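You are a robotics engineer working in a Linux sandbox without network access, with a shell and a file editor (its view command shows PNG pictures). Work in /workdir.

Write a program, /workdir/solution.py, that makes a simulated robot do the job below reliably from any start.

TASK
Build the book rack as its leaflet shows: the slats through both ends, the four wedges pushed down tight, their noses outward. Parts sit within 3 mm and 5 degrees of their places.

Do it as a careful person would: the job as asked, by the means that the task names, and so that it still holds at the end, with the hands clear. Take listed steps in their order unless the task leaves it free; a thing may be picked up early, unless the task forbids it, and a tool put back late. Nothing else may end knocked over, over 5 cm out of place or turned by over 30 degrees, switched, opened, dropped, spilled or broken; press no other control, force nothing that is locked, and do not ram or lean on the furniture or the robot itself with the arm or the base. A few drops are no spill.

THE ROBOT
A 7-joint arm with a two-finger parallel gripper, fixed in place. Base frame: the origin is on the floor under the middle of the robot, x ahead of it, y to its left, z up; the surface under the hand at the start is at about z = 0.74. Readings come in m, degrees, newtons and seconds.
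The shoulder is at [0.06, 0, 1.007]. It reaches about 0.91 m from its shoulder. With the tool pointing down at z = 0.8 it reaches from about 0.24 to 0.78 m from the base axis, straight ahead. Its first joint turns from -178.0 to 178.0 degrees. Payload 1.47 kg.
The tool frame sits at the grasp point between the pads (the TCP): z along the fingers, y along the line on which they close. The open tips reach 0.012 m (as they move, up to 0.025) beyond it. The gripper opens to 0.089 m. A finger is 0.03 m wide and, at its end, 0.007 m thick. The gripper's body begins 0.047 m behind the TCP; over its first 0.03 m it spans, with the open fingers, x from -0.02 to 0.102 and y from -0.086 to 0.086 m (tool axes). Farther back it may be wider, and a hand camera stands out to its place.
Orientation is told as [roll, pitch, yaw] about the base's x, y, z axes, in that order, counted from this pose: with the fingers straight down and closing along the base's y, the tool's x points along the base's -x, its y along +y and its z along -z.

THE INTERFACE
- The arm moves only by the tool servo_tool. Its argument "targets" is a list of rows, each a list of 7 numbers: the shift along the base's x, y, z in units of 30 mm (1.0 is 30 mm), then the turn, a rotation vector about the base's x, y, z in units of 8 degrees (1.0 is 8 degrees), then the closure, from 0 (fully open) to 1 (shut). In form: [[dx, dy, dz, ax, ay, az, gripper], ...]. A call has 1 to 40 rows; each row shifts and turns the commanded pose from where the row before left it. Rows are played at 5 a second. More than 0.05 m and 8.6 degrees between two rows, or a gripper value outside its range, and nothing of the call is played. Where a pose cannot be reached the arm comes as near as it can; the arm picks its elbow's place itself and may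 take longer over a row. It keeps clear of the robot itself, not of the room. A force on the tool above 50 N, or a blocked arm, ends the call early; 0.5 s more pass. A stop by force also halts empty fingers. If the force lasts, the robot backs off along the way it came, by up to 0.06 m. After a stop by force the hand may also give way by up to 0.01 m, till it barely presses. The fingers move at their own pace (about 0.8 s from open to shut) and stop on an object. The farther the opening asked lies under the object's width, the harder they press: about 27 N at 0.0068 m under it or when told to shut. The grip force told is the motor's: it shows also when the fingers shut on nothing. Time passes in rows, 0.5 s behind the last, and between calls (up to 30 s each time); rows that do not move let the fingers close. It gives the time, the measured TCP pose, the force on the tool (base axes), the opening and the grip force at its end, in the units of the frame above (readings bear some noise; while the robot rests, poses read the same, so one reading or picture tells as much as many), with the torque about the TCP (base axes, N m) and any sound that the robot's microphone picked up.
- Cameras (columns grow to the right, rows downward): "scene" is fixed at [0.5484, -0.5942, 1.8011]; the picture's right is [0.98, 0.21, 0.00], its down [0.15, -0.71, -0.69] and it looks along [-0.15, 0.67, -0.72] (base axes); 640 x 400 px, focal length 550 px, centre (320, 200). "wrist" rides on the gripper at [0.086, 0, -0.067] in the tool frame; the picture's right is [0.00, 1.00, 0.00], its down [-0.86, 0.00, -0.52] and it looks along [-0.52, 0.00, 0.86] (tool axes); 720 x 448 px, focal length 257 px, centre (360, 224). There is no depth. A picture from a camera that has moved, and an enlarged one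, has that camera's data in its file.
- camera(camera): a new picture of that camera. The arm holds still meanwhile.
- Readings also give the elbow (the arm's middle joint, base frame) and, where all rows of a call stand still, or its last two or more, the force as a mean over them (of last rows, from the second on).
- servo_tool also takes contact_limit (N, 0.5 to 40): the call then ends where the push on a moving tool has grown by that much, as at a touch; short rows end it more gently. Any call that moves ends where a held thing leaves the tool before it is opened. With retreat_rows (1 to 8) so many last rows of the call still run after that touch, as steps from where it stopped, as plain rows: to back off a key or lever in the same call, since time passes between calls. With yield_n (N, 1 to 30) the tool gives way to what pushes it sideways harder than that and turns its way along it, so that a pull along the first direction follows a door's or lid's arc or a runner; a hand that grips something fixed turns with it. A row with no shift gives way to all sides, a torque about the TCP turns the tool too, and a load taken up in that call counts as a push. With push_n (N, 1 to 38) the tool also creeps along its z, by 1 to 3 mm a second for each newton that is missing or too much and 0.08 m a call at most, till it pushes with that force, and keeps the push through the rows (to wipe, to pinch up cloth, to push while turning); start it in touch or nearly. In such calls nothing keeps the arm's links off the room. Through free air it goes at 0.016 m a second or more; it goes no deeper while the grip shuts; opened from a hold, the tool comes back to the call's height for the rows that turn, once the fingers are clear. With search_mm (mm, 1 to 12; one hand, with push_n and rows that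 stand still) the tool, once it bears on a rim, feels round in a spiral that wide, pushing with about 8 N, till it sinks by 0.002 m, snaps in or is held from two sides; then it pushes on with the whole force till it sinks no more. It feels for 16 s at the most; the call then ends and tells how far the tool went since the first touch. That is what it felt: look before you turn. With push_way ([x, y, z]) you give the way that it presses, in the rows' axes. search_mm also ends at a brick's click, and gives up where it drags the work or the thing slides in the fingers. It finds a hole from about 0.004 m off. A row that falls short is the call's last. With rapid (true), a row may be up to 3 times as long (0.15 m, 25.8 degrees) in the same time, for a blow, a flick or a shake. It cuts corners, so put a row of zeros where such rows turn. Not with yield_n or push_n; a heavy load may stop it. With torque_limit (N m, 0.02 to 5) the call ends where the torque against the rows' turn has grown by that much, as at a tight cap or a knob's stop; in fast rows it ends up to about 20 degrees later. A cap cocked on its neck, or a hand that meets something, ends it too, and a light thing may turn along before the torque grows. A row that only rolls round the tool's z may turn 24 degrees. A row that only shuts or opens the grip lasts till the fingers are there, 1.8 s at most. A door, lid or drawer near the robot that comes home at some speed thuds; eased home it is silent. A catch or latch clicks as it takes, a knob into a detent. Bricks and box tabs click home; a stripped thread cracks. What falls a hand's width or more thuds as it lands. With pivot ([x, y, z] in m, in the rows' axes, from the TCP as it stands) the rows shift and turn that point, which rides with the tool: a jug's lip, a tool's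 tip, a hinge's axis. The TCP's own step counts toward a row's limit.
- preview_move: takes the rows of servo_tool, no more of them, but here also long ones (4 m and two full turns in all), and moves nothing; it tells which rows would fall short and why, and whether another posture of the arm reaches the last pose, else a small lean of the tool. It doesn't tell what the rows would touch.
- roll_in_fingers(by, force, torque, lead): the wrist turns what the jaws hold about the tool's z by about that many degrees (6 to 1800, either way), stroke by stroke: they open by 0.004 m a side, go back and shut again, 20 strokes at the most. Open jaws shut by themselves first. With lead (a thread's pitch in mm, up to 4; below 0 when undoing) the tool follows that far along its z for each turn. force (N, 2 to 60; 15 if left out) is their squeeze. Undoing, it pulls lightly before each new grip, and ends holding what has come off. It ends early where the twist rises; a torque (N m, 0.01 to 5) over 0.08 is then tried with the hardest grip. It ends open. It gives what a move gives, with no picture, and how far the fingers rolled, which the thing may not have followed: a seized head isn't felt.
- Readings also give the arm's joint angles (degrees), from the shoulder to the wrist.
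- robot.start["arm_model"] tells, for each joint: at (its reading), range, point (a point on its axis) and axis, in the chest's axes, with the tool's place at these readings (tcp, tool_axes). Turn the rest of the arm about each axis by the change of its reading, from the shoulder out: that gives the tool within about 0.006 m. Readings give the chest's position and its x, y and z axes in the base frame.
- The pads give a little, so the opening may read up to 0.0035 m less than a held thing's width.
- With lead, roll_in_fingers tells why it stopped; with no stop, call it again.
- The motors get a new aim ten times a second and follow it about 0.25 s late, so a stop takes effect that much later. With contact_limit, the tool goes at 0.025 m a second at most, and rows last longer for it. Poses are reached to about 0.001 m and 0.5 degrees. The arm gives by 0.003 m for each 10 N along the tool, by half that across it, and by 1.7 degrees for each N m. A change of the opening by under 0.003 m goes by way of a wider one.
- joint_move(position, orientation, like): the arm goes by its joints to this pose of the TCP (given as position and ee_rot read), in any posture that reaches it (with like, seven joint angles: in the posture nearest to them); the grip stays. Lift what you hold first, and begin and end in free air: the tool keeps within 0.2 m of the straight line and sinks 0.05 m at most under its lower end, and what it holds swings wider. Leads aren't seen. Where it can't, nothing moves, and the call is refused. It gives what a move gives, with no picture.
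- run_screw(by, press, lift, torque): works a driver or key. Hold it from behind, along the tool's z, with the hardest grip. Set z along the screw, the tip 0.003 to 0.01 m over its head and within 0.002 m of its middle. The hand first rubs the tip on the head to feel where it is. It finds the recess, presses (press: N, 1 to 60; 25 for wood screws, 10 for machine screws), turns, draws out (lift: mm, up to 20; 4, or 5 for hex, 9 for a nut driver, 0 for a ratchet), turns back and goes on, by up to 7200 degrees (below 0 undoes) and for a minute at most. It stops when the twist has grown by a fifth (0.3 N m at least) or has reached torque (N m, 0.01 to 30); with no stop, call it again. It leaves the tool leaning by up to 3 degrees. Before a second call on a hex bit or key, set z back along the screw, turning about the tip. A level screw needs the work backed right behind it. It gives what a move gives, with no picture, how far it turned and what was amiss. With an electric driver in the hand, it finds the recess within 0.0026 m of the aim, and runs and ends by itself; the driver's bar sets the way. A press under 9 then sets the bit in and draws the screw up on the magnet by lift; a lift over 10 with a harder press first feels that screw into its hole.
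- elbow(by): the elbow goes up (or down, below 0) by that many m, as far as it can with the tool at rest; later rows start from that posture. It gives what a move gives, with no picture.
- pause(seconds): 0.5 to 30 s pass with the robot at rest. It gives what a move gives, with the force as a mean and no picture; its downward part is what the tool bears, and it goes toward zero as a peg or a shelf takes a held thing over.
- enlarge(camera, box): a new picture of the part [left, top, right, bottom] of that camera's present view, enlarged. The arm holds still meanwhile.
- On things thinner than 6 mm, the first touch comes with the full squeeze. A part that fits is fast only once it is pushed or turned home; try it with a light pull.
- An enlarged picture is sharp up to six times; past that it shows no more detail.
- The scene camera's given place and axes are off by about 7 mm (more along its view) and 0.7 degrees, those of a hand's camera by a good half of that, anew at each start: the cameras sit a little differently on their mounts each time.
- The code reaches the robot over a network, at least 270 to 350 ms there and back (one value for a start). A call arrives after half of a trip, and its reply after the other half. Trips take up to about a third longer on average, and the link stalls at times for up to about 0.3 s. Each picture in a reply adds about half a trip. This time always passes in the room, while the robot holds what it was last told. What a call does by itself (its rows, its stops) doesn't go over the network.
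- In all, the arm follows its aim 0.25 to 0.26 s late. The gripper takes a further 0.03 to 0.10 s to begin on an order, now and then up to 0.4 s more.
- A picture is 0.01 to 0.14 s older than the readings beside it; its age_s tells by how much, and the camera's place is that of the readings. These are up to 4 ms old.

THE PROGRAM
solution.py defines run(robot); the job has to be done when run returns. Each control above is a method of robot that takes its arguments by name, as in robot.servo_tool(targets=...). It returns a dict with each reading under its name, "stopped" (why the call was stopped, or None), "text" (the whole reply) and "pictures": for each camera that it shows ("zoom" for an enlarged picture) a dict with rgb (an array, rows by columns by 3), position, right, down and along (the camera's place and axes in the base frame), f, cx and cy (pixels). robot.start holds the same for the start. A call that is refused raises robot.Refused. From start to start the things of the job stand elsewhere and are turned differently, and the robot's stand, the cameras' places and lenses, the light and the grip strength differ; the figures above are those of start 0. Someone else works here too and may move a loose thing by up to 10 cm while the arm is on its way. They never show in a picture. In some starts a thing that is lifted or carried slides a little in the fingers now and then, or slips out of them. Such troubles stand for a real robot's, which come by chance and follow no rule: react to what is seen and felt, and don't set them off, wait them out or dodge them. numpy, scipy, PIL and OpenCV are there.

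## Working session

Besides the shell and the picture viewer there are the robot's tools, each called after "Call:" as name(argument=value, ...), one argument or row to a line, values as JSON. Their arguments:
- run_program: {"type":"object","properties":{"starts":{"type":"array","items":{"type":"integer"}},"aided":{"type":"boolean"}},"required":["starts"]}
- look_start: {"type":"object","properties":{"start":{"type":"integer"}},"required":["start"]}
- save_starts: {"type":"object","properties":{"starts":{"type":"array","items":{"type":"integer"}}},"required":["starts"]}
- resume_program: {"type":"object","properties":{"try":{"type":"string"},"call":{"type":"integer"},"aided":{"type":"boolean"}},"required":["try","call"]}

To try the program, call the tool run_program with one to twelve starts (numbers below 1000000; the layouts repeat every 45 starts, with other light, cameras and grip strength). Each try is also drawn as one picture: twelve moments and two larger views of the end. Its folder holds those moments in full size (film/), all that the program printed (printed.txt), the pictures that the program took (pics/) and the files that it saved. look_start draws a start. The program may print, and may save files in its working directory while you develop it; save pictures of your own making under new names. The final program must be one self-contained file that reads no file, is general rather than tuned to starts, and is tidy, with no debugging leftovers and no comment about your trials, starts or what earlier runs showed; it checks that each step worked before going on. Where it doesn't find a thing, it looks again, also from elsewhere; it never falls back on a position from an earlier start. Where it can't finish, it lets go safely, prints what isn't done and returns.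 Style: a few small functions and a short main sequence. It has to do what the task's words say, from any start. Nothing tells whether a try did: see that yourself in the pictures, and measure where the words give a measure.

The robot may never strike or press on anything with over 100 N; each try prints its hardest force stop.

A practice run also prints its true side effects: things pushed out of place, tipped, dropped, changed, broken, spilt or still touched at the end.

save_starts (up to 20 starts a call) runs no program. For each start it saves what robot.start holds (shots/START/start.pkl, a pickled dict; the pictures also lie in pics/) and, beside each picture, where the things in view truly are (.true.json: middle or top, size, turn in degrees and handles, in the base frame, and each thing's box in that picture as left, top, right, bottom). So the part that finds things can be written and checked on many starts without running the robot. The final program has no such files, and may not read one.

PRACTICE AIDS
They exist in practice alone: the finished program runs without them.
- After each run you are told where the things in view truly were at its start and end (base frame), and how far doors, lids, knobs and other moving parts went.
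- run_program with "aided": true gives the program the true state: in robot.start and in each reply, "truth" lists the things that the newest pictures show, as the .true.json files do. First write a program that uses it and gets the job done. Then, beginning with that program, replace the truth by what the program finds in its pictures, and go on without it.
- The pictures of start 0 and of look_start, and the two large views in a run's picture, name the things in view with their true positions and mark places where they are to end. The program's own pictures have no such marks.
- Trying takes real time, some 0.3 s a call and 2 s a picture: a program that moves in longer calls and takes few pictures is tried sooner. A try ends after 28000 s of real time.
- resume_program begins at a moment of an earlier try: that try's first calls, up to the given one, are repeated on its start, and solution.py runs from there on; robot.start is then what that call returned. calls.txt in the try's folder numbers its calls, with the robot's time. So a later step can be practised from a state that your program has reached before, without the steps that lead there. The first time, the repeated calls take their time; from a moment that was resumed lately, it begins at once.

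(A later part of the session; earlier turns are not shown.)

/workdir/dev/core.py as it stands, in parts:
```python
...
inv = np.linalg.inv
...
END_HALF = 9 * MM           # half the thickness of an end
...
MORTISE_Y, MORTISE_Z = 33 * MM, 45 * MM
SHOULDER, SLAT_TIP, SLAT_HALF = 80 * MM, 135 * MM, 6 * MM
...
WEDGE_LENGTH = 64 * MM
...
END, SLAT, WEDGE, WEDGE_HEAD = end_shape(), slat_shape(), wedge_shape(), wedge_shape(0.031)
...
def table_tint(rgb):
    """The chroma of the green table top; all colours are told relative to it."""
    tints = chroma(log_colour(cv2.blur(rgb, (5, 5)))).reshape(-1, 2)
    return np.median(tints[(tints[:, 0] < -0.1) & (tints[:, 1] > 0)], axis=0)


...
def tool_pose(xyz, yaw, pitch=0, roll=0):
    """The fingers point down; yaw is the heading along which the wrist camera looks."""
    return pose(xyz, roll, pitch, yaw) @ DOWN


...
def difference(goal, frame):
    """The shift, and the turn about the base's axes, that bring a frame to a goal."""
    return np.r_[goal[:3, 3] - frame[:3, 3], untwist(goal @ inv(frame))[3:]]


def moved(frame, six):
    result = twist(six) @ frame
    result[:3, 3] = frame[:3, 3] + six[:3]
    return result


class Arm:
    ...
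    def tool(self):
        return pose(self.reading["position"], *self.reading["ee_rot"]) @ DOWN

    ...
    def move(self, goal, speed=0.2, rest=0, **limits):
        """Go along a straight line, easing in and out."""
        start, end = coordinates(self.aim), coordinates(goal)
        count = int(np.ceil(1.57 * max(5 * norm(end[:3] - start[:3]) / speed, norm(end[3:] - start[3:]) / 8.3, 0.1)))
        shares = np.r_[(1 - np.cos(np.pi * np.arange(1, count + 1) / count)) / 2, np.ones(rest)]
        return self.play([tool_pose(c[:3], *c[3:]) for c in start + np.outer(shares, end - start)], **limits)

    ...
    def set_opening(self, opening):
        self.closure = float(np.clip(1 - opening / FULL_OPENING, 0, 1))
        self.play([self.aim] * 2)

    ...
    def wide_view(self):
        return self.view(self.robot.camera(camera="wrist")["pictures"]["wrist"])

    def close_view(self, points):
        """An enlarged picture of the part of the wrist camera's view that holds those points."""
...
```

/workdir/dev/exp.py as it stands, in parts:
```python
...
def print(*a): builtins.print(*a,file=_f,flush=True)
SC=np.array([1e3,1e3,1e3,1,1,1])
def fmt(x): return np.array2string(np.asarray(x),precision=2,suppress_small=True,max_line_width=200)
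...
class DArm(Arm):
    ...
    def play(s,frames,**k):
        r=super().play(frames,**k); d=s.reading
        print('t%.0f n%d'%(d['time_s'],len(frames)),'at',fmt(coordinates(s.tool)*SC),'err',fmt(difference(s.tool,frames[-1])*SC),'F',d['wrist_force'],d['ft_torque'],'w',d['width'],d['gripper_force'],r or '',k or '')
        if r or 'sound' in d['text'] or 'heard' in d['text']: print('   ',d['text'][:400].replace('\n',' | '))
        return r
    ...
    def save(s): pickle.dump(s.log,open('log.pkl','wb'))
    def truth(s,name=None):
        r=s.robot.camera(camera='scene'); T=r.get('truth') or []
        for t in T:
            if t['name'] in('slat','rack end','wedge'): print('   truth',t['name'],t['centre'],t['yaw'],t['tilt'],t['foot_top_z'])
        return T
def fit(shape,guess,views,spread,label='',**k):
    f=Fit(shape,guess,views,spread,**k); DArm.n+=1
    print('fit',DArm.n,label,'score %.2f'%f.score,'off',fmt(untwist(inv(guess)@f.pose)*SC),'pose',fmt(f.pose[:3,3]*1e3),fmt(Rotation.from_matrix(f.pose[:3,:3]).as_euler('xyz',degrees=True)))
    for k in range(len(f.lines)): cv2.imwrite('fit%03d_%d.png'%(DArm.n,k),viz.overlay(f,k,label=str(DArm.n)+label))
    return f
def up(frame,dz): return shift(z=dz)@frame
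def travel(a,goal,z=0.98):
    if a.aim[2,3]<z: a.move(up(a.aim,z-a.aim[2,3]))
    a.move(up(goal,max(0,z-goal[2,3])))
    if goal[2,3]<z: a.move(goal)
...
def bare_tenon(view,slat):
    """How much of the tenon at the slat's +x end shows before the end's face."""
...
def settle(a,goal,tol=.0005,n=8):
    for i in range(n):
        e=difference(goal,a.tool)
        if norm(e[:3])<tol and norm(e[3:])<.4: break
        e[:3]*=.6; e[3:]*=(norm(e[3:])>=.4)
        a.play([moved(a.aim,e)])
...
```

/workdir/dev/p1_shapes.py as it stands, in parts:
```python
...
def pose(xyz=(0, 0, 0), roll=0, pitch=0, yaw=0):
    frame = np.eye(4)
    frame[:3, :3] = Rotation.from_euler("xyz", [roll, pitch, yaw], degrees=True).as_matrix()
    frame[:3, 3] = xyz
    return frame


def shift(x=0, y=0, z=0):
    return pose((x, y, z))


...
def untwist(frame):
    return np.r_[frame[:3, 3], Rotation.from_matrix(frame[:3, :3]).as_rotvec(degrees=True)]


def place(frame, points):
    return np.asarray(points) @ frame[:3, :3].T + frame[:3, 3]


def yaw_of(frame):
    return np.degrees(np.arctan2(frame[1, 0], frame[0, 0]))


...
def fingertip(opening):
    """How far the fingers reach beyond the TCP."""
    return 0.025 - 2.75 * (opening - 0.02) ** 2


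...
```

```bash
cd /workdir; cat dev/exp.py; cat solution.py; cat dev/viz.py; cat mont.py; cat /tmp/load.py
```

```text
import sys,pickle,builtins
sys.path.insert(0,'/workdir/dev')
from core import *
import core,viz
_f=open('log.txt','w')
def print(*a): builtins.print(*a,file=_f,flush=True)
SC=np.array([1e3,1e3,1e3,1,1,1])
def fmt(x): return np.array2string(np.asarray(x),precision=2,suppress_small=True,max_line_width=200)
CAL=pickle.load(open('/workdir/dev/tabcal.pkl','rb'))
class DArm(Arm):
    n=0;ncall=0
    def __init__(s,robot,start):
        s.robot,s.reading,s.closure=robot,robot.start,0.0
        s.aim=s.tool
        s0=pickle.load(open(f'/workdir/shots/{start}/start.pkl','rb')); p=s0['pictures']['wrist']
        s.mount=inv(pose(s0['position'],*s0['ee_rot'])@DOWN)@camera_pose(p)
        s.lens=Lens(table_tint(s0['pictures']['scene']['rgb'])); x=CAL[start]; s.lens.error=twist(np.r_[x[:3],np.degrees(x[3:6])])
        if 'pictures' not in robot.start or 'wrist' not in robot.start['pictures']: robot.start['pictures']=s0['pictures']
        s.truth0=robot.start.get('truth'); s.log=[]
    def play(s,frames,**k):
        r=super().play(frames,**k); d=s.reading
        print('t%.0f n%d'%(d['time_s'],len(frames)),'at',fmt(coordinates(s.tool)*SC),'err',fmt(difference(s.tool,frames[-1])*SC),'F',d['wrist_force'],d['ft_torque'],'w',d['width'],d['gripper_force'],r or '',k or '')
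        if r or 'sound' in d['text'] or 'heard' in d['text']: print('   ',d['text'][:400].replace('\n',' | '))
        return r
    def view(s,p):
        v=super().view(p); s.log.append(dict(p,tool=v.tool,width=s.reading['width'])); return v
    def save(s): pickle.dump(s.log,open('log.pkl','wb'))
    def truth(s,name=None):
        r=s.robot.camera(camera='scene'); T=r.get('truth') or []
        for t in T:
            if t['name'] in('slat','rack end','wedge'): print('   truth',t['name'],t['centre'],t['yaw'],t['tilt'],t['foot_top_z'])
        return T
def fit(shape,guess,views,spread,label='',**k):
    f=Fit(shape,guess,views,spread,**k); DArm.n+=1
    print('fit',DArm.n,label,'score %.2f'%f.score,'off',fmt(untwist(inv(guess)@f.pose)*SC),'pose',fmt(f.pose[:3,3]*1e3),fmt(Rotation.from_matrix(f.pose[:3,:3]).as_euler('xyz',degrees=True)))
    for k in range(len(f.lines)): cv2.imwrite('fit%03d_%d.png'%(DArm.n,k),viz.overlay(f,k,label=str(DArm.n)+label))
    return f
def up(frame,dz): return shift(z=dz)@frame
def travel(a,goal,z=0.98):
    if a.aim[2,3]<z: a.move(up(a.aim,z-a.aim[2,3]))
    a.move(up(goal,max(0,z-goal[2,3])))
    if goal[2,3]<z: a.move(goal)
def best(*tools): return min(tools,key=lambda t:abs(wrist_turn(t)))
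def bare_tenon(view,slat):
    """How much of the tenon at the slat's +x end shows before the end's face."""
    xs=np.arange(.070,.124,.00025)
    pts=np.array([[(x,y,SLAT_HALF) for x in xs] for y in (-.012,-.010,-.008,.008,.010,.012)])
    px=view.project(place(slat,pts)).astype('f4')
    c=log_colour(cv2.remap(cv2.GaussianBlur(view.rgb.astype('f4'),(0,0),1),px,None,cv2.INTER_LINEAR).mean(0))
    d=(c[:-6]-c[6:])@[1.5,0,-.5]
    d*=view.shows(place(slat,pts[0]))[6:]
    return xs[3+d.argmax()]-SHOULDER,d.max()
def true_of(a,name,near):
    T=a.robot.camera(camera='scene')['truth']+a.robot.camera(camera='wrist')['truth']
    return min([t for t in T if t['name']==name],key=lambda t:norm(np.array(t['centre'][:2])-near[:2]))
DArm.quiet=False
_play=DArm.play
def _p(s,frames,**k):
    return Arm.play(s,frames,**k) if s.quiet else _play(s,frames,**k)
DArm.play=_p
def settle(a,goal,tol=.0005,n=8):
    for i in range(n):
        e=difference(goal,a.tool)
        if norm(e[:3])<tol and norm(e[3:])<.4: break
        e[:3]*=.6; e[3:]*=(norm(e[3:])>=.4)
        a.play([moved(a.aim,e)])
def loosen(a,force):
    w=a.reading['width']; o=[]
    for under in (4,2.6,1.9,1.5,1.1,.8,.5):
        a.set_opening(w-under*MM); o.append(a.reading['gripper_force'])
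        if a.reading['gripper_force']<force: break
    print('loosen',o)
import sys
sys.path.insert(0,'/workdir/dev')
from exp import *
def run(robot):
    a=DArm(robot,11); a.quiet=True
    end=pose((.385,.339,.7405),yaw=135); done=[]
    for c,side in (((.1337,.5867,.767),1),((.068,.64,.767),-1)):
        slat=pose(c,yaw=-128.7)
        rel=tool_pose((.0,0,fingertip(.042)-.006),0)
        a.set_opening(.06)
        travel(a,up(slat@rel,.1))
        v=a.close_view(place(slat,SLAT.corners)); a.lens.tint=table_tint(a.wide_view().rgb); slat=fit(SLAT,slat,[v],[2,2,.5,.1,.1,2],'slat').pose
        a.move(slat@rel,speed=.1); settle(a,slat@rel); a.set_opening(0)
        held=inv(a.tool)@slat
        a.move(up(a.aim,.12),speed=.1,rest=3)
        yaw=yaw_of(end)+180
        a.move(tool_pose(place(end,(.10,.07*side,.17)),yaw,0),rest=2)
        vs=[a.close_view(place(end,END.corners)),a.close_view(place(a.tool@held,SLAT.corners))]; t=vs[0].tool
        f=fit(SLAT,t@held,vs[1:],[3,.3,1,.3,2,.3],'held'); held=inv(t)@f.pose
        end=fit(END,end,vs[:1],[4,4,.2,.1,.1,2],'end',blockers=[(SLAT,f.pose)]+done).pose
        seat=lambda out,turn=0: end@shift(END_HALF,side*MORTISE_Y,MORTISE_Z)@pose(yaw=turn)@shift(SHOULDER+out)@pose(yaw=180)
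        a.move(up(seat(.075)@inv(held),.1)); a.move(seat(.075)@inv(held),speed=.1); loosen(a,5)
        a.move(seat(.06)@inv(held),speed=.05); settle(a,seat(.06)@inv(held))
        bias=difference(a.aim,a.tool); print('start err',fmt(untwist(inv(seat(.06))@a.tool@held)*SC))
        at=.06;to=-.002;wig=0
        for i in range(4):
            outs=np.linspace(at,to,max(8,int((at-to)/.03*5))+1)[1:]
            a.play([moved(seat(o,wig*[0,1,0,-1][k%4])@inv(held),bias) for k,o in enumerate(outs)]+[moved(seat(to)@inv(held),bias)])
            v=a.close_view(place(a.tool@held,SLAT.corners)); f=fit(SLAT,v.tool@held,[v],[3,.3,1,.3,2,.3],'held',blockers=[(END,end)])
            v=a.close_view(place(f.pose,SLAT.corners[SLAT.corners[:,0]>.06])); b=bare_tenon(v,f.pose)
            print('RESULT bare %.1f'%(b[0]*1e3),'(%.2f)'%b[1],'F',a.reading['wrist_force'],a.reading['ft_torque'],a.reading['gripper_force'],'slat',fmt(untwist(inv(seat(0))@f.pose)*SC))
            if b[0]<.0005: break
            at=to;to-=b[0]+.002;wig=2
        a.set_opening(.052); a.move(up(a.aim,.12),speed=.08)
        end=end@shift(to+.002)
        a.move(tool_pose(place(end,(.03,0,.2)),yaw,10),rest=2)
        vs=[a.close_view(place(end,END.corners)),a.close_view(place(seat(0),SLAT.corners))]
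        end=fit(END,end,vs,[3,3,.2,.1,.5,2],'end',blockers=[(SLAT,seat(0))]+done).pose
        f=fit(SLAT,seat(0),vs,[2,.5,2,.5,2,1],'free',blockers=[(END,end)]); done.append((SLAT,f.pose))
        print('  slat in mortise frame',fmt(untwist(inv(seat(0))@f.pose)*SC))
    a.truth(); a.save(); print('end',end.tolist())
import numpy as np,cv2
def overlay(fit,k=0,zoom=1,crop=False,label=''):
    if not fit.lines: return np.zeros((100,100,3),'u1')
    l=fit.lines[k]; im=cv2.resize(np.ascontiguousarray(l.view.rgb[...,::-1]),None,fx=zoom,fy=zoom,interpolation=cv2.INTER_CUBIC)
    px=(l.view.project(l.points@fit.pose[:3,:3].T+fit.pose[:3,3])+0.5)*zoom-0.5
    for p,v in zip(px,fit.edges[k][1]):
        cv2.circle(im,tuple((p*16).round().astype(int).tolist()),18,(0,255,0) if v>0.3 else (0,0,255),-1,cv2.LINE_AA,4)
    if crop:
        a=np.maximum(px.min(0)-30,0).astype(int); b=(px.max(0)+30).astype(int); im=im[a[1]:b[1],a[0]:b[0]].copy()
    cv2.putText(im,'%s %.2f'%(label,fit.score),(3,14),0,0.5,(0,255,255),1)
    return im
def sheet(ims,cols,w,h,out='/tmp/m.png'):
    M=np.zeros((h*((len(ims)+cols-1)//cols),w*cols,3),'u1')
    for k,im in enumerate(ims):
        s=min(w/im.shape[1],h/im.shape[0]); im=cv2.resize(im,(min(w,int(im.shape[1]*s)),min(h,int(im.shape[0]*s))),interpolation=cv2.INTER_AREA)
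        M[k//cols*h:k//cols*h+im.shape[0],k%cols*w:k%cols*w+im.shape[1]]=im
    cv2.imwrite(out,M)
import sys
from PIL import Image
def mont(files,out,cols=2,scale=1.0):
    ims=[Image.open(f).convert('RGB') for f in files]
    if scale!=1: ims=[i.resize((int(i.width*scale),int(i.height*scale)),Image.LANCZOS) for i in ims]
    w=max(i.width for i in ims);h=max(i.height for i in ims)
    rows=(len(ims)+cols-1)//cols
    M=Image.new('RGB',(w*cols,h*rows))
    for k,i in enumerate(ims): M.paste(i,((k%cols)*w,(k//cols)*h))
    M.save(out)
if __name__=='__main__':
    mont(sys.argv[4:],sys.argv[1],int(sys.argv[2]),float(sys.argv[3]))
import sys,pickle
sys.path.insert(0,'/workdir/dev')
from core import *
import viz
CAL=pickle.load(open('/workdir/dev/tabcal.pkl','rb'))
def tool_of(p): return pose(p['tcp'],*p['rot'])@pose(pitch=180)
def lens_for(s,log):
    l=Lens(table_tint(log[0]['rgb']))
    x=np.array(CAL[s]); l.error=twist(np.r_[x[:3],np.degrees(x[3:6])]); return l,x[6]
def views(log,lens):
    return [View(p,lens,tool_of(p),[(hand_solid(p['width'],False),tool_of(p))]) for p in log]
```

View /workdir/start0/pics/000_scene.png

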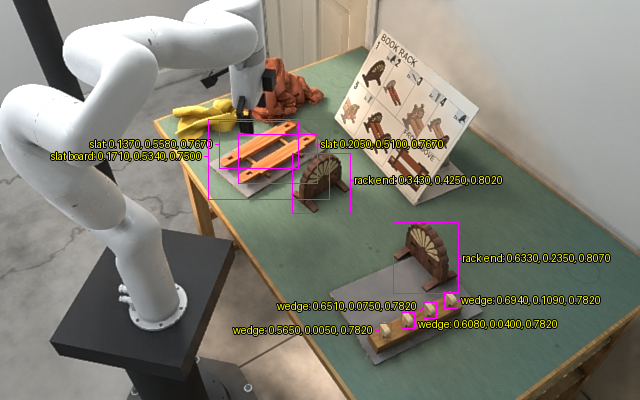

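```bash
cd /workdir; ls runs runs/018_start11 runs/013_start11 shots/0 shots/0/pics pics; cat runs/013_start11/calls.txt | tail -8; python3 -c "
import json;print(json.dumps(json.load(open('shots/0/pics/000_scene.true.json')))[:3000])"
```

```text
pics:

runs:
002_start1
003_start0
004_start11
005_start1
006_start1
007_start11
008_start1
009_start0
009_start12
009_start13
009_start14
009_start17
009_start6
010_start11
010_start12
010_start17
011_start11
012_start11
013_start11
014_start11
015_start11
016_start11
017_start11
018_start11

runs/013_start11:
calls.txt
film
film.png
log.txt
pics
printed.txt
solution.py

runs/018_start11:
calls.txt
film
film.png
fit001_0.png
fit002_0.png
fit003_0.png
fit004_0.png
fit005_0.png
fit006_0.png
fit007_0.png
fit008_0.png
fit008_1.png
fit009_0.png
fit009_1.png
fit010_0.png
fit011_0.png
fit012_0.png
fit013_0.png
fit014_0.png
fit015_0.png
fit016_0.png
fit017_0.png
fit017_1.png
fit018_0.png
fit018_1.png
log.pkl
log.txt
pics
printed.txt
solution.py

shots/0:
pics
start.pkl

shots/0/pics:
000_scene.json
000_scene.png
000_scene.true.json
000_wrist.json
000_wrist.png
000_wrist.true.json
68 184.5 s servo_tool
69 186.3 s pause
70 187.6 s servo_tool
71 189.4 s pause
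72 190.6 s servo_tool
73 192.5 s pause
74 193.8 s servo_tool
75 195.6 s pause
{"time_s": 0.0, "things": [{"name": "rack end", "centre": [0.343, 0.425, 0.802], "size": [0.09, 0.135, 0.124], "yaw": 143.0, "tilt": 0, "foot_top_z": [0.74, 0.864], "box": [292, 153, 350, 213]}, {"name": "rack end", "centre": [0.633, 0.235, 0.807], "size": [0.09, 0.135, 0.124], "yaw": 41.0, "tilt": 5, "foot_top_z": [0.74, 0.874], "box": [393, 222, 458, 293]}, {"name": "slat", "centre": [0.137, 0.558, 0.767], "size": [0.27, 0.042, 0.012], "yaw": 55.0, "tilt": 0, "foot_top_z": [0.761, 0.773], "box": [219, 121, 298, 168]}, {"name": "slat", "centre": [0.205, 0.51, 0.767], "size": [0.27, 0.042, 0.012], "yaw": 55.0, "tilt": 0, "foot_top_z": [0.761, 0.773], "box": [238, 134, 317, 183]}, {"name": "wedge", "centre": [0.565, 0.005, 0.782], "size": [0.025, 0.012, 0.064], "yaw": -51.0, "tilt": 1, "foot_top_z": [0.75, 0.814], "box": [379, 323, 391, 339]}, {"name": "wedge", "centre": [0.608, 0.04, 0.782], "size": [0.025, 0.012, 0.064], "yaw": -51.0, "tilt": 1, "foot_top_z": [0.75, 0.814], "box": [401, 312, 414, 328]}, {"name": "wedge", "centre": [0.651, 0.075, 0.782], "size": [0.025, 0.012, 0.064], "yaw": -51.0, "tilt": 1, "foot_top_z": [0.75, 0.814], "box": [423, 302, 436, 318]}, {"name": "wedge", "centre": [0.694, 0.109, 0.782], "size": [0.025, 0.012, 0.064], "yaw": -51.0, "tilt": 1, "foot_top_z": [0.75, 0.814], "box": [444, 292, 457, 308]}, {"name": "slat board", "centre": [0.171, 0.534, 0.75], "size": [0.18, 0.3, 0.021], "yaw": -35.0, "tilt": 0, "foot_top_z": [0.74, 0.761], "box": [208, 119, 329, 199]}]}
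```

```bash
cd /workdir; cat > solution.py <<'EOF'
import sys
sys.path.insert(0,'/workdir/dev')
from exp import *
def run(robot):
    a=DArm(robot,11); a.quiet=True
    end=pose((.385,.339,.7405),yaw=135); done=[]
    for c,side in (((.1337,.5867,.767),1),((.068,.64,.767),-1)):
        slat=pose(c,yaw=-128.7)
        rel=tool_pose((.0,0,fingertip(.042)-.007),0)
        a.set_opening(.06)
        travel(a,up(slat@rel,.1))
        v=a.close_view(place(slat,SLAT.corners)); a.lens.tint=table_tint(a.wide_view().rgb); slat=fit(SLAT,slat,[v],[2,2,.5,.1,.1,2],'slat').pose
        a.move(slat@rel,speed=.1); settle(a,slat@rel); a.set_opening(.0403); a.play([a.aim]*2)
        print('grip',a.reading['width'],a.reading['gripper_force'])
        held=inv(a.tool)@slat
        a.move(up(a.aim,.12),speed=.1,rest=3)
        yaw=yaw_of(end)+180
        a.move(tool_pose(place(end,(.10,.07*side,.17)),yaw,0),rest=2)
        print('grip',a.reading['width'],a.reading['gripper_force'])
        vs=[a.close_view(place(end,END.corners)),a.close_view(place(a.tool@held,SLAT.corners))]; t=vs[0].tool
        f=fit(SLAT,t@held,vs[1:],[3,.3,1,.3,2,.3],'held'); held=inv(t)@f.pose
        end=fit(END,end,vs[:1],[4,4,.2,.1,.1,2],'end',blockers=[(SLAT,f.pose)]+done).pose
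        seat=lambda out,turn=0: end@shift(END_HALF,side*MORTISE_Y,MORTISE_Z)@pose(yaw=turn)@shift(SHOULDER+out)@pose(yaw=180)
        a.move(up(seat(.075)@inv(held),.1)); a.move(seat(.075)@inv(held),speed=.1)
        a.move(seat(.06)@inv(held),speed=.05); settle(a,seat(.06)@inv(held))
        bias=difference(a.aim,a.tool); print('start err',fmt(untwist(inv(seat(.06))@a.tool@held)*SC))
        at=.06;to=-.002;wig=0
        for i in range(3):
            outs=np.linspace(at,to,max(8,int((at-to)/.03*5))+1)[1:]
            a.play([moved(seat(o,wig*[0,1,0,-1][k%4])@inv(held),bias) for k,o in enumerate(outs)]+[moved(seat(to)@inv(held),bias)])
            v=a.close_view(place(a.tool@held,SLAT.corners)); f=fit(SLAT,v.tool@held,[v],[3,.3,1,.3,2,.3],'held',blockers=[(END,end)])
            v=a.close_view(place(f.pose,SLAT.corners[SLAT.corners[:,0]>.06])); b=bare_tenon(v,f.pose)
            print('RESULT bare %.1f'%(b[0]*1e3),'(%.2f)'%b[1],'F',a.reading['wrist_force'],a.reading['ft_torque'],a.reading['gripper_force'],'slat',fmt(untwist(inv(seat(0))@f.pose)*SC))
            if b[0]<.0005 or b[1]<.5: break
            at=to;to-=b[0]+.002;wig=2
        a.set_opening(.052); a.move(up(a.aim,.12),speed=.08)
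        end=end@shift(to+.002)
        a.move(tool_pose(place(end,(.03,0,.2)),yaw,10),rest=2)
        vs=[a.close_view(place(end,END.corners)),a.close_view(place(seat(0),SLAT.corners))]
        end=fit(END,end,vs,[3,3,.2,.1,.5,2],'end',blockers=[(SLAT,seat(0))]+done).pose
        f=fit(SLAT,seat(0),vs,[2,.5,2,.5,2,1],'free',blockers=[(END,end)]); done.append((SLAT,f.pose))
        print('  slat in mortise frame',fmt(untwist(inv(seat(0))@f.pose)*SC))
    a.truth(); a.save(); print('end',end.tolist())
EOF
```

```text
(no output)
```

Call:
resume_program(
  try="013_start11",
  call=24,
  aided=true,
)

```text
start 11: the program ran to its end; ended at 177 s after 68 calls; force stops 0; side effects: none; picture: runs/019_start11/film.png
truly, at the start (base frame, m): rack end middle [0.357, 0.375, 0.802], turned -159.0 degrees; rack end middle [0.435, 0.126, 0.811], turned 24.0 degrees; slat middle [0.068, 0.64, 0.767], turned 51.0 degrees; slat middle [0.134, 0.587, 0.767], turned 51.0 degrees; wedge middle [0.524, 0.064, 0.782], turned -47.0 degrees; wedge middle [0.564, 0.102, 0.782], turned -47.0 degrees; wedge middle [0.605, 0.139, 0.782], turned -47.0 degrees; wedge middle [0.645, 0.177, 0.782], turned -47.0 degrees; slat board middle [0.101, 0.614, 0.75], turned -39.0 degrees; duster middle [-0.115, 0.732, 0.758], its own corners [[-0.116, 0.819, 0.741], [-0.004, 0.764, 0.753], [-0.161, 0.6, 0.741], [-0.22, 0.778, 0.741]], 34% lying open
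truly, at the end (base frame, m): rack end middle [0.388, 0.333, 0.802], turned 134.0 degrees; rack end middle [0.435, 0.126, 0.811], turned 24.0 degrees; slat middle [0.348, 0.419, 0.783], turned 135.0 degrees; slat middle [0.303, 0.375, 0.783], turned 134.0 degrees; wedge middle [0.524, 0.064, 0.782], turned -47.0 degrees; wedge middle [0.564, 0.102, 0.782], turned -47.0 degrees; wedge middle [0.605, 0.139, 0.782], turned -47.0 degrees; wedge middle [0.645, 0.177, 0.782], turned -47.0 degrees; book rack leaflet middle [0.508, 0.638, 0.873], turned -41.0 degrees; wedge board middle [0.551, 0.182, 0.759], turned -47.0 degrees; slat board middle [0.101, 0.614, 0.75], turned -39.0 degrees
```

```bash
cd /workdir; cat runs/019_start11/log.txt; tail -3 runs/019_start11/calls.txt; rm -f /tmp/m.png; cd runs/019_start11; python3 ../../mont.py /tmp/m.png 2 0.8 fit008_0.png fit008_1.png fit016_0.png fit016_1.png 2>&1 | tail -1; ls
```

```text
fit 1 slat score 0.69 off [-0.42  0.13 -0.04  0.    0.03 -0.03] pose [134.06 586.95 766.96] [   0.      0.03 -128.73]
grip 0.0424 5.2
grip 0.0424 5.1
fit 2 held score 0.65 off [ 0.51  0.36 -0.11 -0.    0.08 -0.2 ] pose [266.07 362.01 892.92] [ -0.02   0.2  -44.97]
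fit 3 end score 0.70 off [ 0.63 -0.05  0.02 -0.01 -0.02  0.2 ] pose [384.59 339.48 740.52] [ -0.01  -0.02 135.2 ]
start err [-0.01  0.43 -0.11 -0.11  0.1  -0.12]
fit 4 held score 0.62 off [-0.03  0.07  0.37 -0.    0.12  0.  ] pose [298.76 376.3  786.09] [ -0.16   0.25 -44.93]
RESULT bare -0.5 (0.80) F [0.2, 0.0, -0.1] [-0.01, -0.01, 0.0] 5.3 slat [ 2.14 -1.35  0.55 -0.17  0.24 -0.13]
fit 5 end score 0.69 off [-1.73  1.38 -0.   -0.02  0.01  0.3 ] pose [384.84 337.29 740.52] [ -0.02  -0.   135.5 ]
fit 6 free score 0.70 off [-0.81  0.54 -2.3  -0.04 -1.97 -0.11] pose [298.02 377.07 783.21] [ -0.02  -1.96 -44.61]
  slat in mortise frame [-0.81  0.54 -2.3  -0.04 -1.97 -0.11]
fit 7 slat score 0.70 off [ 0.24  0.7  -0.19  0.    0.04 -0.01] pose [ 68.39 639.37 766.81] [   0.      0.04 -128.71]
grip 0.042 6.2
grip 0.042 5.6
fit 8 held score 0.67 off [ 0.16  0.32 -0.1  -0.02  0.16  0.12] pose [363.25 456.45 893.19] [  0.09   0.08 -44.47]
fit 9 end score 0.70 off [-0.1   0.09  0.01 -0.   -0.   -0.01] pose [384.85 337.16 740.53] [ -0.03  -0.01 135.5 ]
start err [ 0.36  0.18 -0.24  0.15 -0.01 -0.09]
fit 10 held score 0.63 off [ 0.04  0.04  0.69 -0.01 -0.1  -0.45] pose [345.33 422.47 785.18] [  0.08  -0.22 -45.17]
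RESULT bare 1.8 (0.71) F [0.3, 0.2, -0.3] [-0.06, -0.02, -0.07] 5.9 slat [ 1.01  0.17 -0.38  0.05 -0.23 -0.67]
fit 11 held score 0.65 off [-0.15  0.03  0.7  -0.02  0.06 -0.44] pose [348.7  419.22 786.2 ] [  0.03   0.   -44.88]
RESULT bare -0.5 (0.88) F [-0.9, 0.1, -1.5] [-0.01, 0.02, -0.06] 5.3 slat [ 5.69  0.22  0.65  0.   -0.   -0.37]
fit 12 end score 0.70 off [-1.24  0.15 -0.02 -0.02 -0.06 -1.62] pose [388.31 333.55 740.51] [ -0.04  -0.06 133.88]
fit 13 free score 0.70 off [-0.63 -1.73 -2.55 -0.13 -1.69  1.11] pose [348.74 419.77 783.08] [ -0.1   -1.63 -45.01]
  slat in mortise frame [-0.63 -1.73 -2.55 -0.13 -1.69  1.11]
   truth rack end [0.388, 0.333, 0.802] 134.0 0 [0.74, 0.864]
   truth rack end [0.435, 0.126, 0.811] 24.0 0 [0.749, 0.873]
   truth slat [0.348, 0.419, 0.783] 135.0 1 [0.775, 0.792]
   truth slat [0.303, 0.375, 0.783] 134.0 1 [0.775, 0.792]
   truth wedge [0.524, 0.064, 0.782] -47.0 1 [0.75, 0.814]
   truth wedge [0.564, 0.102, 0.782] -47.0 1 [0.75, 0.814]
   truth wedge [0.605, 0.139, 0.782] -47.0 1 [0.75, 0.814]
   truth wedge [0.645, 0.177, 0.782] -47.0 1 [0.75, 0.814]
end [[-0.6931474922393467, -0.7207957434142599, 0.00022422798644021228, 0.3883084888107428], [0.7207949451625052, -0.6931471305084117, -0.0013047973545047174, 0.3335513755533552], [0.001095915364525899, -0.000742794614965407, 0.999999123612453, 0.7405089856120991], [0.0, 0.0, 0.0, 1.0]]
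90 175.6 s enlarge
91 176.1 s enlarge
92 176.9 s camera
FileNotFoundError: [Errno 2] No such file or directory: 'fit008_1.png'
calls.txt
film
film.png
fit001_0.png
fit002_0.png
fit003_0.png
fit004_0.png
fit005_0.png
fit005_1.png
fit006_0.png
fit006_1.png
fit007_0.png
fit008_0.png
fit009_0.png
fit010_0.png
fit011_0.png
fit012_0.png
fit012_1.png
fit013_0.png
fit013_1.png
log.pkl
log.txt
pics
printed.txt
solution.py
```

```bash
cd /workdir; rm -f /tmp/m.png; cd runs/019_start11; python3 ../../mont.py /tmp/m.png 2 0.9 fit011_0.png fit012_0.png fit013_1.png fit009_0.png
```

```text
(no output)
```

View /tmp/m.png

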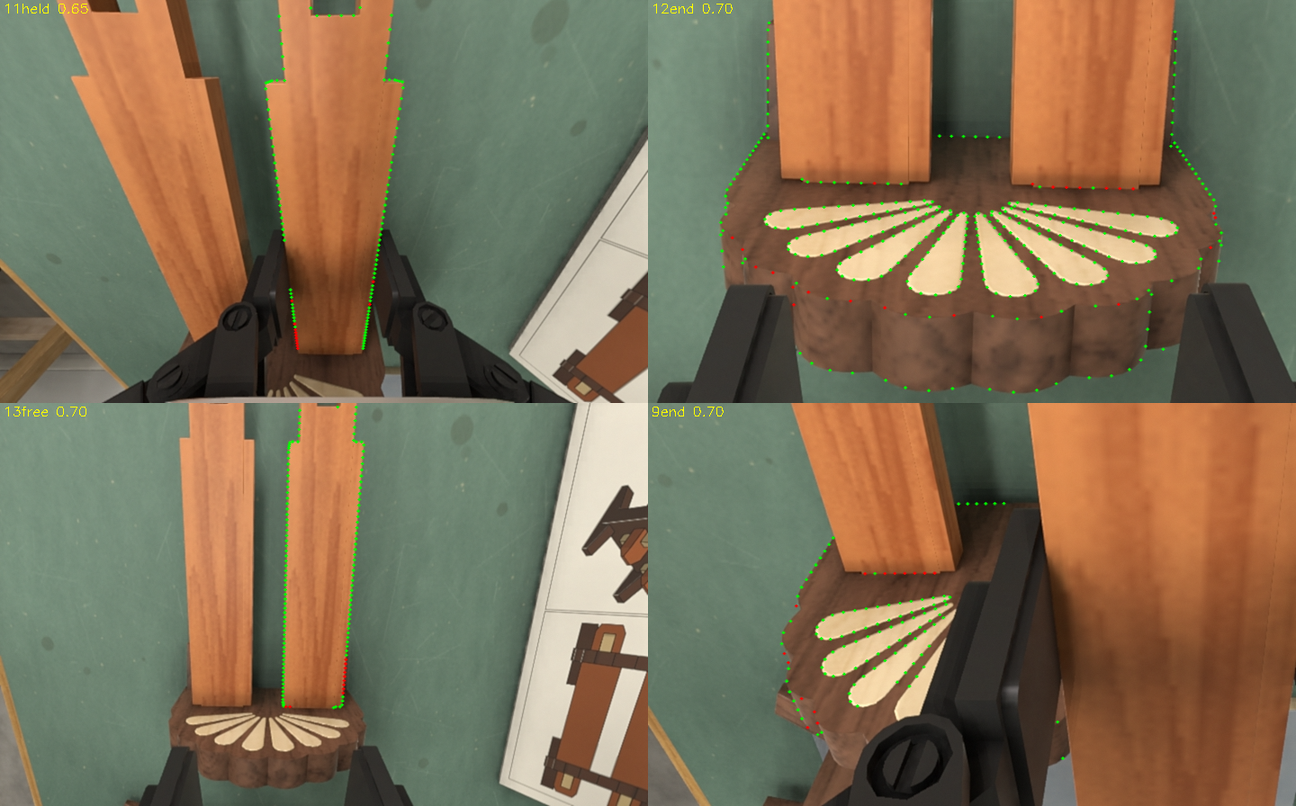

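```bash
cd /workdir
cat > solution.py <<'EOF'
import sys
sys.path.insert(0,'/workdir/dev')
from exp import *
def run(robot):
    a=DArm(robot,11); a.closure=1-.052/.089
    end=pose((.3883,.33355,.7405),yaw=133.88)
    seat=lambda side: end@shift(END_HALF,side*MORTISE_Y,MORTISE_Z)@shift(SHOULDER)@pose(yaw=180)
    done=[]
    for c,side in (((.524,.064),1),((.564,.102),-1)):
        w=pose((*c,.814),yaw=-47)@shift(-.0122)
        rel=tool_pose((.0215,0,-.002),180)
        a.quiet=True
        a.set_opening(.04)
        travel(a,up(w@rel,.06))
        a.lens.tint=table_tint(a.wide_view().rgb)
        v=a.close_view(place(w,WEDGE_HEAD.cloud)); w=fit(WEDGE_HEAD,w,[v],[2,2,.5,1,1,3],'wedge').pose
        g=pose(w[:3,3],yaw=yaw_of(w))@rel
        a.move(g,speed=.1); settle(a,g); a.quiet=False; a.set_opening(0)
        held=inv(a.tool)@w
        a.move(up(a.aim,.06),speed=.1,rest=2); a.quiet=True
        vs=[a.close_view(place(a.tool@held,WEDGE.corners))]
        f=fit(WEDGE,vs[0].tool@held,vs,[1.5,.5,1.5,.3,2,.3],'held'); held=inv(vs[0].tool)@f.pose
        at=lambda out,z: end@shift(-END_HALF-out,side*MORTISE_Y,MORTISE_Z+SLAT_HALF+z+WEDGE_LENGTH)@pose(yaw=180)
        travel(a,at(.03,.04)@inv(held),z=.97); a.play([a.aim]*2)
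        vs=[a.close_view(place(end,END.corners)),a.close_view(place(a.tool@held,WEDGE.corners)),a.close_view(place(seat(side),SLAT.corners[SLAT.corners[:,0]>.1]))]
        f=fit(WEDGE,vs[0].tool@held,vs[1:2],[1.5,.5,1.5,.3,2,.3],'held'); held=inv(vs[0].tool)@f.pose
        end=fit(END,end,vs[:1],[2,2,.2,.1,.3,1],'end',blockers=[(WEDGE,f.pose),(SLAT,seat(1)),(SLAT,seat(-1))]+done).pose
        s=fit(SLAT,seat(side),vs[2:],[1,.5,.3,.3,1,.5],'tenon',about=seat(side)@shift(.1),blockers=[(WEDGE,f.pose),(END,end)])
        a.move(at(.0015,.004)@inv(held),speed=.06); settle(a,at(.0015,.004)@inv(held),tol=.0004)
        print('start err',fmt(untwist(inv(at(.0015,.004))@a.tool@held)*SC))
        v=a.close_view(place(at(.0015,-.005),WEDGE.corners))
        f=fit(WEDGE,v.tool@held,[v],[1,.5,1,.3,1,.3],'held')
        s=fit(SLAT,seat(side),[v],[1,.5,.3,.3,1,.5],'tenon',about=seat(side)@shift(.1),blockers=[(WEDGE,f.pose),(END,end)])
        a.quiet=False
        a.move(up(a.aim,-.014),speed=.02,contact_limit=3)
        print('wedge',fmt(untwist(inv(at(0,0))@a.tool@held)*SC))
        v=a.close_view(place(a.tool@held,WEDGE.corners)); f=fit(WEDGE,v.tool@held,[v],[1,.5,1,.3,1,.3],'held',blockers=[(SLAT,seat(side))])
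        if untwist(inv(at(0,0))@a.tool@held)[2]>-.005:
            a.play([a.aim]*3,push_n=8,search_mm=2)
            print('wedge',fmt(untwist(inv(at(0,0))@a.tool@held)*SC))
        for lim in (3,6,10):
            a.move(up(a.aim,-.03),speed=.03,contact_limit=lim)
            print('wedge',fmt(untwist(inv(at(0,0))@a.tool@held)*SC))
            v=a.close_view(place(a.tool@held,WEDGE.corners)); f=fit(WEDGE_HEAD,v.tool@held,[v],[1,.5,2,.3,1,.3],'held',blockers=[(SLAT,seat(side))])
        a.set_opening(.03); a.move(up(a.aim,.05),speed=.08,rest=2)
        v=a.close_view(place(at(0,-.029),WEDGE.corners)); f=fit(WEDGE_HEAD,at(0,-.029),[v],[1,.5,3,.3,1,.3],'free',blockers=[(SLAT,seat(side))]); done.append((WEDGE,f.pose))
        a.truth()
    a.save(); print('end',end.tolist())
EOF
```

```text
(no output)
```

Call:
resume_program(
  try="019_start11",
  call=92,
  aided=true,
)

```text
start 11: the program ran to its end; ended at 293 s after 85 calls; force stops 0; side effects: none; picture: runs/020_start11/film.png
truly, at the start (base frame, m): rack end middle [0.357, 0.375, 0.802], turned -159.0 degrees; rack end middle [0.435, 0.126, 0.811], turned 24.0 degrees; slat middle [0.068, 0.64, 0.767], turned 51.0 degrees; slat middle [0.134, 0.587, 0.767], turned 51.0 degrees; wedge middle [0.524, 0.064, 0.782], turned -47.0 degrees; wedge middle [0.564, 0.102, 0.782], turned -47.0 degrees; wedge middle [0.605, 0.139, 0.782], turned -47.0 degrees; wedge middle [0.645, 0.177, 0.782], turned -47.0 degrees; slat board middle [0.101, 0.614, 0.75], turned -39.0 degrees; duster middle [-0.115, 0.732, 0.758], its own corners [[-0.116, 0.819, 0.741], [-0.004, 0.764, 0.753], [-0.161, 0.6, 0.741], [-0.22, 0.778, 0.741]], 34% lying open
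truly, at the end (base frame, m): rack end middle [0.389, 0.331, 0.802], turned 133.0 degrees; rack end middle [0.436, 0.127, 0.811], turned 24.0 degrees; slat middle [0.352, 0.419, 0.785], turned 133.0 degrees; slat middle [0.304, 0.374, 0.785], turned 133.0 degrees; wedge middle [0.38, 0.294, 0.792], turned -47.0 degrees; wedge middle [0.428, 0.339, 0.791], turned -47.0 degrees; wedge middle [0.606, 0.141, 0.782], turned -47.0 degrees; wedge middle [0.646, 0.179, 0.782], turned -47.0 degrees; wedge board middle [0.552, 0.183, 0.759], turned -47.0 degrees; book rack leaflet middle [0.508, 0.638, 0.873], turned -41.0 degrees
```

```bash
cd /workdir; cut -c1-230 runs/020_start11/log.txt; tail -1 runs/020_start11/calls.txt; rm -f /tmp/m.png; cd runs/020_start11; python3 ../../mont.py /tmp/m.png 3 0.6 fit00[1-9]_0.png fit01[0-2]_0.png
```

```text
fit 1 wedge score 0.63 off [-0.55  0.28  0.12  0.04 -0.03  0.1 ] pose [515.51  73.52 814.12] [  0.04  -0.03 -46.9 ]
t195 n2 at [ 530.5   58.1  811.9 -227.     0.1    0. ] err [-0.96  2.01 -1.08 -0.07 -0.07 -0.1 ] F [-0.2, -0.4, -0.2] [0.0, -0.01, -0.01] w 0.0121 27.8  
t197 n7 at [ 531.2   58.9  874.3 -227.     0.2    0. ] err [-0.26  2.81  1.32 -0.15 -0.14 -0.1 ] F [-0.5, 0.8, -0.2] [-0.04, 0.01, -0.01] w 0.0121 27.6  
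fit 2 held score 0.59 off [ 0.77  0.55  0.52 -0.42  2.04  0.04] pose [517.05  73.81 876.8 ] [ -0.36   2.01 -46.86]
fit 3 held score 0.54 off [ 0.79  0.06  0.85  0.03  0.16 -0.01] pose [391.23 283.84 896.02] [ -0.11   0.2  -45.97]
fit 4 end score 0.70 off [ 0.21  0.64 -0.03  0.03 -0.03  0.01] pose [387.7  333.26 740.47] [  0.03  -0.03 133.89]
fit 5 tenon score 0.49 off [-0.62  0.1  -0.69 -0.02 -0.41 -0.02] pose [301.88 375.04 784.84] [ -0.05  -0.39 -46.13]
start err [-0.75 -0.32  0.09 -0.13  0.14  0.14]
fit 6 held score 0.59 off [ 0.15 -0.    0.13  0.06  0.07  0.  ] pose [370.52 302.93 859.66] [ -0.03   0.28 -45.96]
fit 7 tenon score 0.62 off [-1.64  0.23 -0.63 -0.01 -0.42  0.04] pose [301.27 375.86 784.9 ] [ -0.04  -0.39 -46.07]
t220 n6 at [ 385.3  287.9  854.  -226.1    2.1   -0.2] err [ 0.34  2.33 11.57  0.01  0.19  0.14] F [1.0, 0.3, 2.2] [0.0, 0.05, 0.03] w 0.0121 28.0 stopped in row 4: the force on the tool changed by as much as was asked; the comman
    time_s: 219.9 | position: [0.3853, 0.2879, 0.854] | ee_rot: [-0.2, 2.1, 133.9] | wrist_force: [1.0, 0.3, 2.2] | ft_torque: [0.0, 0.05, 0.03] | width: 0.0121 | gripper_force: 28.0 | joint angles: [34.6, 2.8, 7.7, 134.1, -3.6, 4
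wedge [ 1.95 -0.08  1.39 -0.13  0.14  0.14]
fit 8 held score 0.61 off [-0.44  0.03 -0.56 -0.05 -0.05 -0.02] pose [371.07 302.52 856.38] [ -0.19   0.22 -45.99]
t227 n3 at [ 385.1  288.   821.3 -226.5   -0.3   -0.3] err [ -0.2    0.1  -32.7    1.8    1.59  -0.4 ] F [0.3, 0.2, 0.7] [-0.05, -0.06, -0.03] w 0.0121 28.4 stopped in row 3: it sank and bears again, or is held from two sides; the
    time_s: 226.6 | position: [0.3851, 0.288, 0.8213] | ee_rot: [-0.3, -0.3, 133.5] | wrist_force: [0.3, 0.2, 0.7] | mean force: [-0.26, -0.62, 3.43] | ft_torque: [-0.05, -0.06, -0.03] | width: 0.0121 | gripper_force: 28.4 | joint
wedge [  1.89  -0.01 -30.47  -0.02   2.54  -0.25]
t228 n8 at [ 385.2  287.9  821.2 -226.5   -0.4   -0.2] err [ 0.1  -0.1  29.9   0.    0.14  0.  ] F [-1.5, -1.3, 0.3] [-0.05, -0.01, 0.01] w 0.0121 27.7 stopped in row 2: the force on the tool changed by as much as was asked; the c
    time_s: 228.0 | position: [0.3852, 0.2879, 0.8212] | ee_rot: [-0.2, -0.4, 133.5] | wrist_force: [-1.5, -1.3, 0.3] | ft_torque: [-0.05, -0.01, 0.01] | width: 0.0121 | gripper_force: 27.7 | joint angles: [33.6, 6.9, 7.8, 135.5, 
wedge [  2.04   0.   -30.54  -0.12   2.64  -0.26]
fit 9 held score 0.52 off [-0.69  0.22 -0.78  0.03 -0.23  0.05] pose [371.43 303.   824.64] [ -0.12   2.45 -46.28]
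t230 n8 at [ 386.   288.7  821.5 -226.4   -0.3   -0.3] err [ 0.8   0.8  30.3  -0.   -0.14  0.1 ] F [1.2, 1.2, -0.5] [-0.03, -0.03, 0.01] w 0.0121 28.3 stopped in row 2: the force on the tool changed by as much as was asked; the co
    time_s: 229.8 | position: [0.386, 0.2887, 0.8215] | ee_rot: [-0.3, -0.3, 133.6] | wrist_force: [1.2, 1.2, -0.5] | ft_torque: [-0.03, -0.03, 0.01] | width: 0.0121 | gripper_force: 28.3 | joint angles: [33.6, 7.0, 7.8, 135.3, -1
wedge [  2.01   1.09 -30.27  -0.02   2.54  -0.15]
fit 10 held score 0.51 off [-0.7   0.22 -0.79  0.01 -0.25  0.04] pose [372.27 303.42 824.61] [ -0.02   2.43 -46.3 ]
t232 n8 at [ 385.8  288.4  821.2 -226.5   -0.4   -0.2] err [-0.2  -0.3  29.7   0.    0.14 -0.1 ] F [-0.5, 0.0, -0.1] [-0.03, -0.04, -0.01] w 0.0121 27.9 stopped in row 4: the force on the tool changed by as much as was asked; the 
    time_s: 231.9 | position: [0.3858, 0.2884, 0.8212] | ee_rot: [-0.2, -0.4, 133.5] | wrist_force: [-0.5, 0.0, -0.1] | ft_torque: [-0.03, -0.04, -0.01] | width: 0.0121 | gripper_force: 27.9 | joint angles: [33.5, 7.0, 7.8, 135.4,
wedge [  2.09   0.78 -30.53  -0.12   2.64  -0.26]
fit 11 held score 0.50 off [-0.63  0.22 -0.73  0.01 -0.22  0.05] pose [372.01 303.14 824.44] [ -0.11   2.49 -46.3 ]
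t234 n2 at [ 385.4  289.   821.1 -226.5   -0.4   -0.2] err [-0.4  0.6 -0.1  0.  -0.   0. ] F [-0.1, -0.1, 0.8] [0.02, -0.01, 0.0] w 0.0298 0.0  
t236 n7 at [ 386.4  288.2  871.8 -226.4   -0.3   -0.4] err [ 0.6  -0.2   0.6   0.07 -0.21  0.1 ] F [0.1, -0.3, 0.1] [0.0, 0.01, 0.0] w 0.0298 0.1  
fit 12 free score 0.73 off [ 0.98  0.56 -2.48  0.09 -0.25 -0.16] pose [371.3  303.58 824.  ] [  0.07  -0.22 -46.27]
   truth rack end [0.389, 0.333, 0.802] 134.0 0 [0.74, 0.864]
   truth rack end [0.435, 0.126, 0.811] 24.0 0 [0.749, 0.873]
   truth slat [0.349, 0.419, 0.783] 135.0 1 [0.775, 0.792]
   truth slat [0.304, 0.374, 0.785] 134.0 0 [0.779, 0.791]
   truth wedge [0.38, 0.295, 0.791] -46.0 0 [0.759, 0.823]
   truth wedge [0.565, 0.102, 0.782] -47.0 1 [0.75, 0.814]
   truth wedge [0.605, 0.14, 0.782] -47.0 1 [0.75, 0.814]
   truth wedge [0.645, 0.177, 0.782] -47.0 1 [0.75, 0.814]
fit 13 wedge score 0.59 off [-0.31  0.19  0.09 -0.12 -0.09  0.2 ] pose [555.61 111.28 814.09] [ -0.13  -0.09 -46.8 ]
t258 n2 at [ 570.8   96.4  813.  -226.9    0.1   -0.1] err [-1.22  0.44  0.41 -0.   -0.14 -0.1 ] F [-0.4, -1.5, 0.2] [-0.01, 0.0, 0.04] w 0.012 28.2  
t260 n7 at [ 572.7   94.7  872.5 -226.9    0.1   -0.2] err [ 0.68 -1.26 -0.09  0.06 -0.21 -0.1 ] F [-0.6, 0.0, 0.0] [0.02, 0.0, 0.01] w 0.012 27.6  
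fit 14 held score 0.54 off [ 0.14  1.   -0.01 -0.14  1.79  0.06] pose [558.27 109.8  873.3 ] [ -0.12   1.79 -46.74]
fit 15 held score 0.57 off [0.53 0.06 0.42 0.   0.03 0.  ] pose [436.51 325.94 895.76] [  0.15   0.12 -46.07]
fit 16 end score 0.68 off [-0.59  0.13 -0.1  -0.03 -0.11 -0.37] pose [388.01 332.74 740.37] [ -0.    -0.14 133.52]
fit 17 tenon score 0.49 off [-0.89  0.13 -0.13  0.01 -0.11  0.26] pose [350.2  420.65 785.46] [  0.01   0.03 -46.22]
start err [-0.24  0.09  0.26  0.03 -0.01 -0.06]
fit 18 held score 0.62 off [0.31 0.   0.46 0.04 0.07 0.01] pose [419.76 347.46 860.27] [  0.14   0.21 -46.59]
fit 19 tenon score 0.67 off [-0.81  0.36 -0.35 -0.01 -0.24  0.09] pose [350.42 420.76 785.24] [ -0.01  -0.1  -46.38]
t280 n6 at [ 433.5  333.1  845.4 -226.7    1.6   -0.4] err [-0.39  0.53  0.15  0.09  0.04 -0.06] F [-0.9, -0.5, 0.8] [0.05, 0.06, 0.03] w 0.012 27.8  {'contact_limit': 3}
wedge [ 1.21  0.44 -9.    0.03  0.09 -0.06]
fit 20 held score 0.55 off [ 0.12  0.13  0.08 -0.11 -0.48 -0.  ] pose [419.43 347.98 846.48] [ -0.07  -0.23 -46.55]
t282 n8 at [ 433.6  332.3  839.8 -226.8    1.8   -0.4] err [-0.29 -0.27 24.55 -0.06 -0.1  -0.16] F [-0.9, 0.0, -0.4] [-0.01, 0.03, 0.0] w 0.012 27.7 stopped in row 4: the force on the tool changed by as much as was asked; the comm
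    time_s: 282.0 | position: [0.4336, 0.3323, 0.8398] | ee_rot: [-0.4, 1.8, 133.2] | wrist_force: [-0.9, 0.0, -0.4] | ft_torque: [-0.01, 0.03, 0.0] | width: 0.012 | gripper_force: 27.7 | joint angles: [34.6, 15.3, 8.0, 120.4, -5.
wedge [  1.87  -0.   -14.67   0.03  -0.11  -0.16]
fit 21 held score 0.48 off [-0.05  0.18 -0.02 -0.01  0.02  0.08] pose [419.71 347.7  841.06] [  0.09   0.15 -46.49]
t285 n8 at [ 433.2  333.   823.4 -226.8    1.7   -0.4] err [-0.4   0.7  13.6   0.07  0.07 -0.  ] F [0.0, 0.7, 0.8] [0.03, 0.04, 0.01] w 0.012 28.1 stopped in row 6: the force on the tool changed by as much as was asked; the comman
    time_s: 284.8 | position: [0.4332, 0.333, 0.8234] | ee_rot: [-0.4, 1.7, 133.2] | wrist_force: [0.0, 0.7, 0.8] | ft_torque: [0.03, 0.04, 0.01] | width: 0.012 | gripper_force: 28.1 | joint angles: [34.7, 17.1, 7.8, 121.0, -5.9, 
wedge [  1.13   0.19 -31.04   0.03  -0.01  -0.16]
fit 22 held score 0.49 off [1.   0.29 0.67 0.   0.39 0.04] pose [420.18 347.37 825.15] [  0.04   0.57 -46.58]
t287 n8 at [ 433.7  333.   822.3 -226.8    1.7   -0.3] err [ 0.5   0.   28.9  -0.07  0.07 -0.  ] F [-0.4, -0.3, -0.1] [0.01, 0.07, -0.04] w 0.012 27.5 stopped in row 4: the force on the tool changed by as much as was asked; the co
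    time_s: 286.9 | position: [0.4337, 0.333, 0.8223] | ee_rot: [-0.3, 1.7, 133.2] | wrist_force: [-0.4, -0.3, -0.1] | ft_torque: [0.01, 0.07, -0.04] | width: 0.012 | gripper_force: 27.5 | joint angles: [34.7, 17.3, 7.8, 120.9, -6
wedge [  1.47   0.55 -32.14  -0.07  -0.01  -0.16]
fit 23 held score 0.49 off [ 0.99  0.28  0.66 -0.02  0.37  0.04] pose [420.43 347.27 824.08] [ -0.01   0.52 -46.55]
t289 n2 at [ 433.6  331.9  823.2 -226.7    1.8   -0.4] err [-0.1  -1.1   0.9  -0.   -0.14  0.1 ] F [0.1, 0.0, -0.1] [-0.02, 0.0, 0.03] w 0.0301 0.1  
t291 n7 at [ 433.1  331.7  873.8 -226.7    1.8   -0.5] err [-0.6  -1.3   1.5   0.06 -0.21  0.11] F [0.8, 0.2, -0.8] [0.01, 0.02, 0.0] w 0.0301 0.0  
fit 24 free score 0.71 off [ 2.02  0.01 -3.03  0.08 -0.17 -0.12] pose [419.67 347.33 823.32] [  0.08  -0.03 -46.6 ]
   truth rack end [0.389, 0.331, 0.802] 133.0 0 [0.74, 0.864]
   truth rack end [0.436, 0.127, 0.811] 24.0 0 [0.749, 0.873]
   truth slat [0.352, 0.419, 0.785] 133.0 0 [0.779, 0.792]
   truth slat [0.304, 0.374, 0.785] 133.0 0 [0.779, 0.791]
   truth wedge [0.38, 0.294, 0.792] -47.0 0 [0.76, 0.824]
   truth wedge [0.428, 0.339, 0.791] -47.0 0 [0.759, 0.823]
   truth wedge [0.606, 0.141, 0.782] -47.0 1 [0.75, 0.814]
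   truth wedge [0.646, 0.179, 0.782] -47.0 1 [0.75, 0.814]
end [[-0.6886609115929196, -0.7250817755688562, 0.0016023675994712968, 0.3880118568710817], [0.7250795960685105, -0.6886627728709696, -0.0017789397946736795, 0.33274073848919294], [0.0023933677391625905, -6.32422488909809e-05, 0.9
177 292.2 s camera
```

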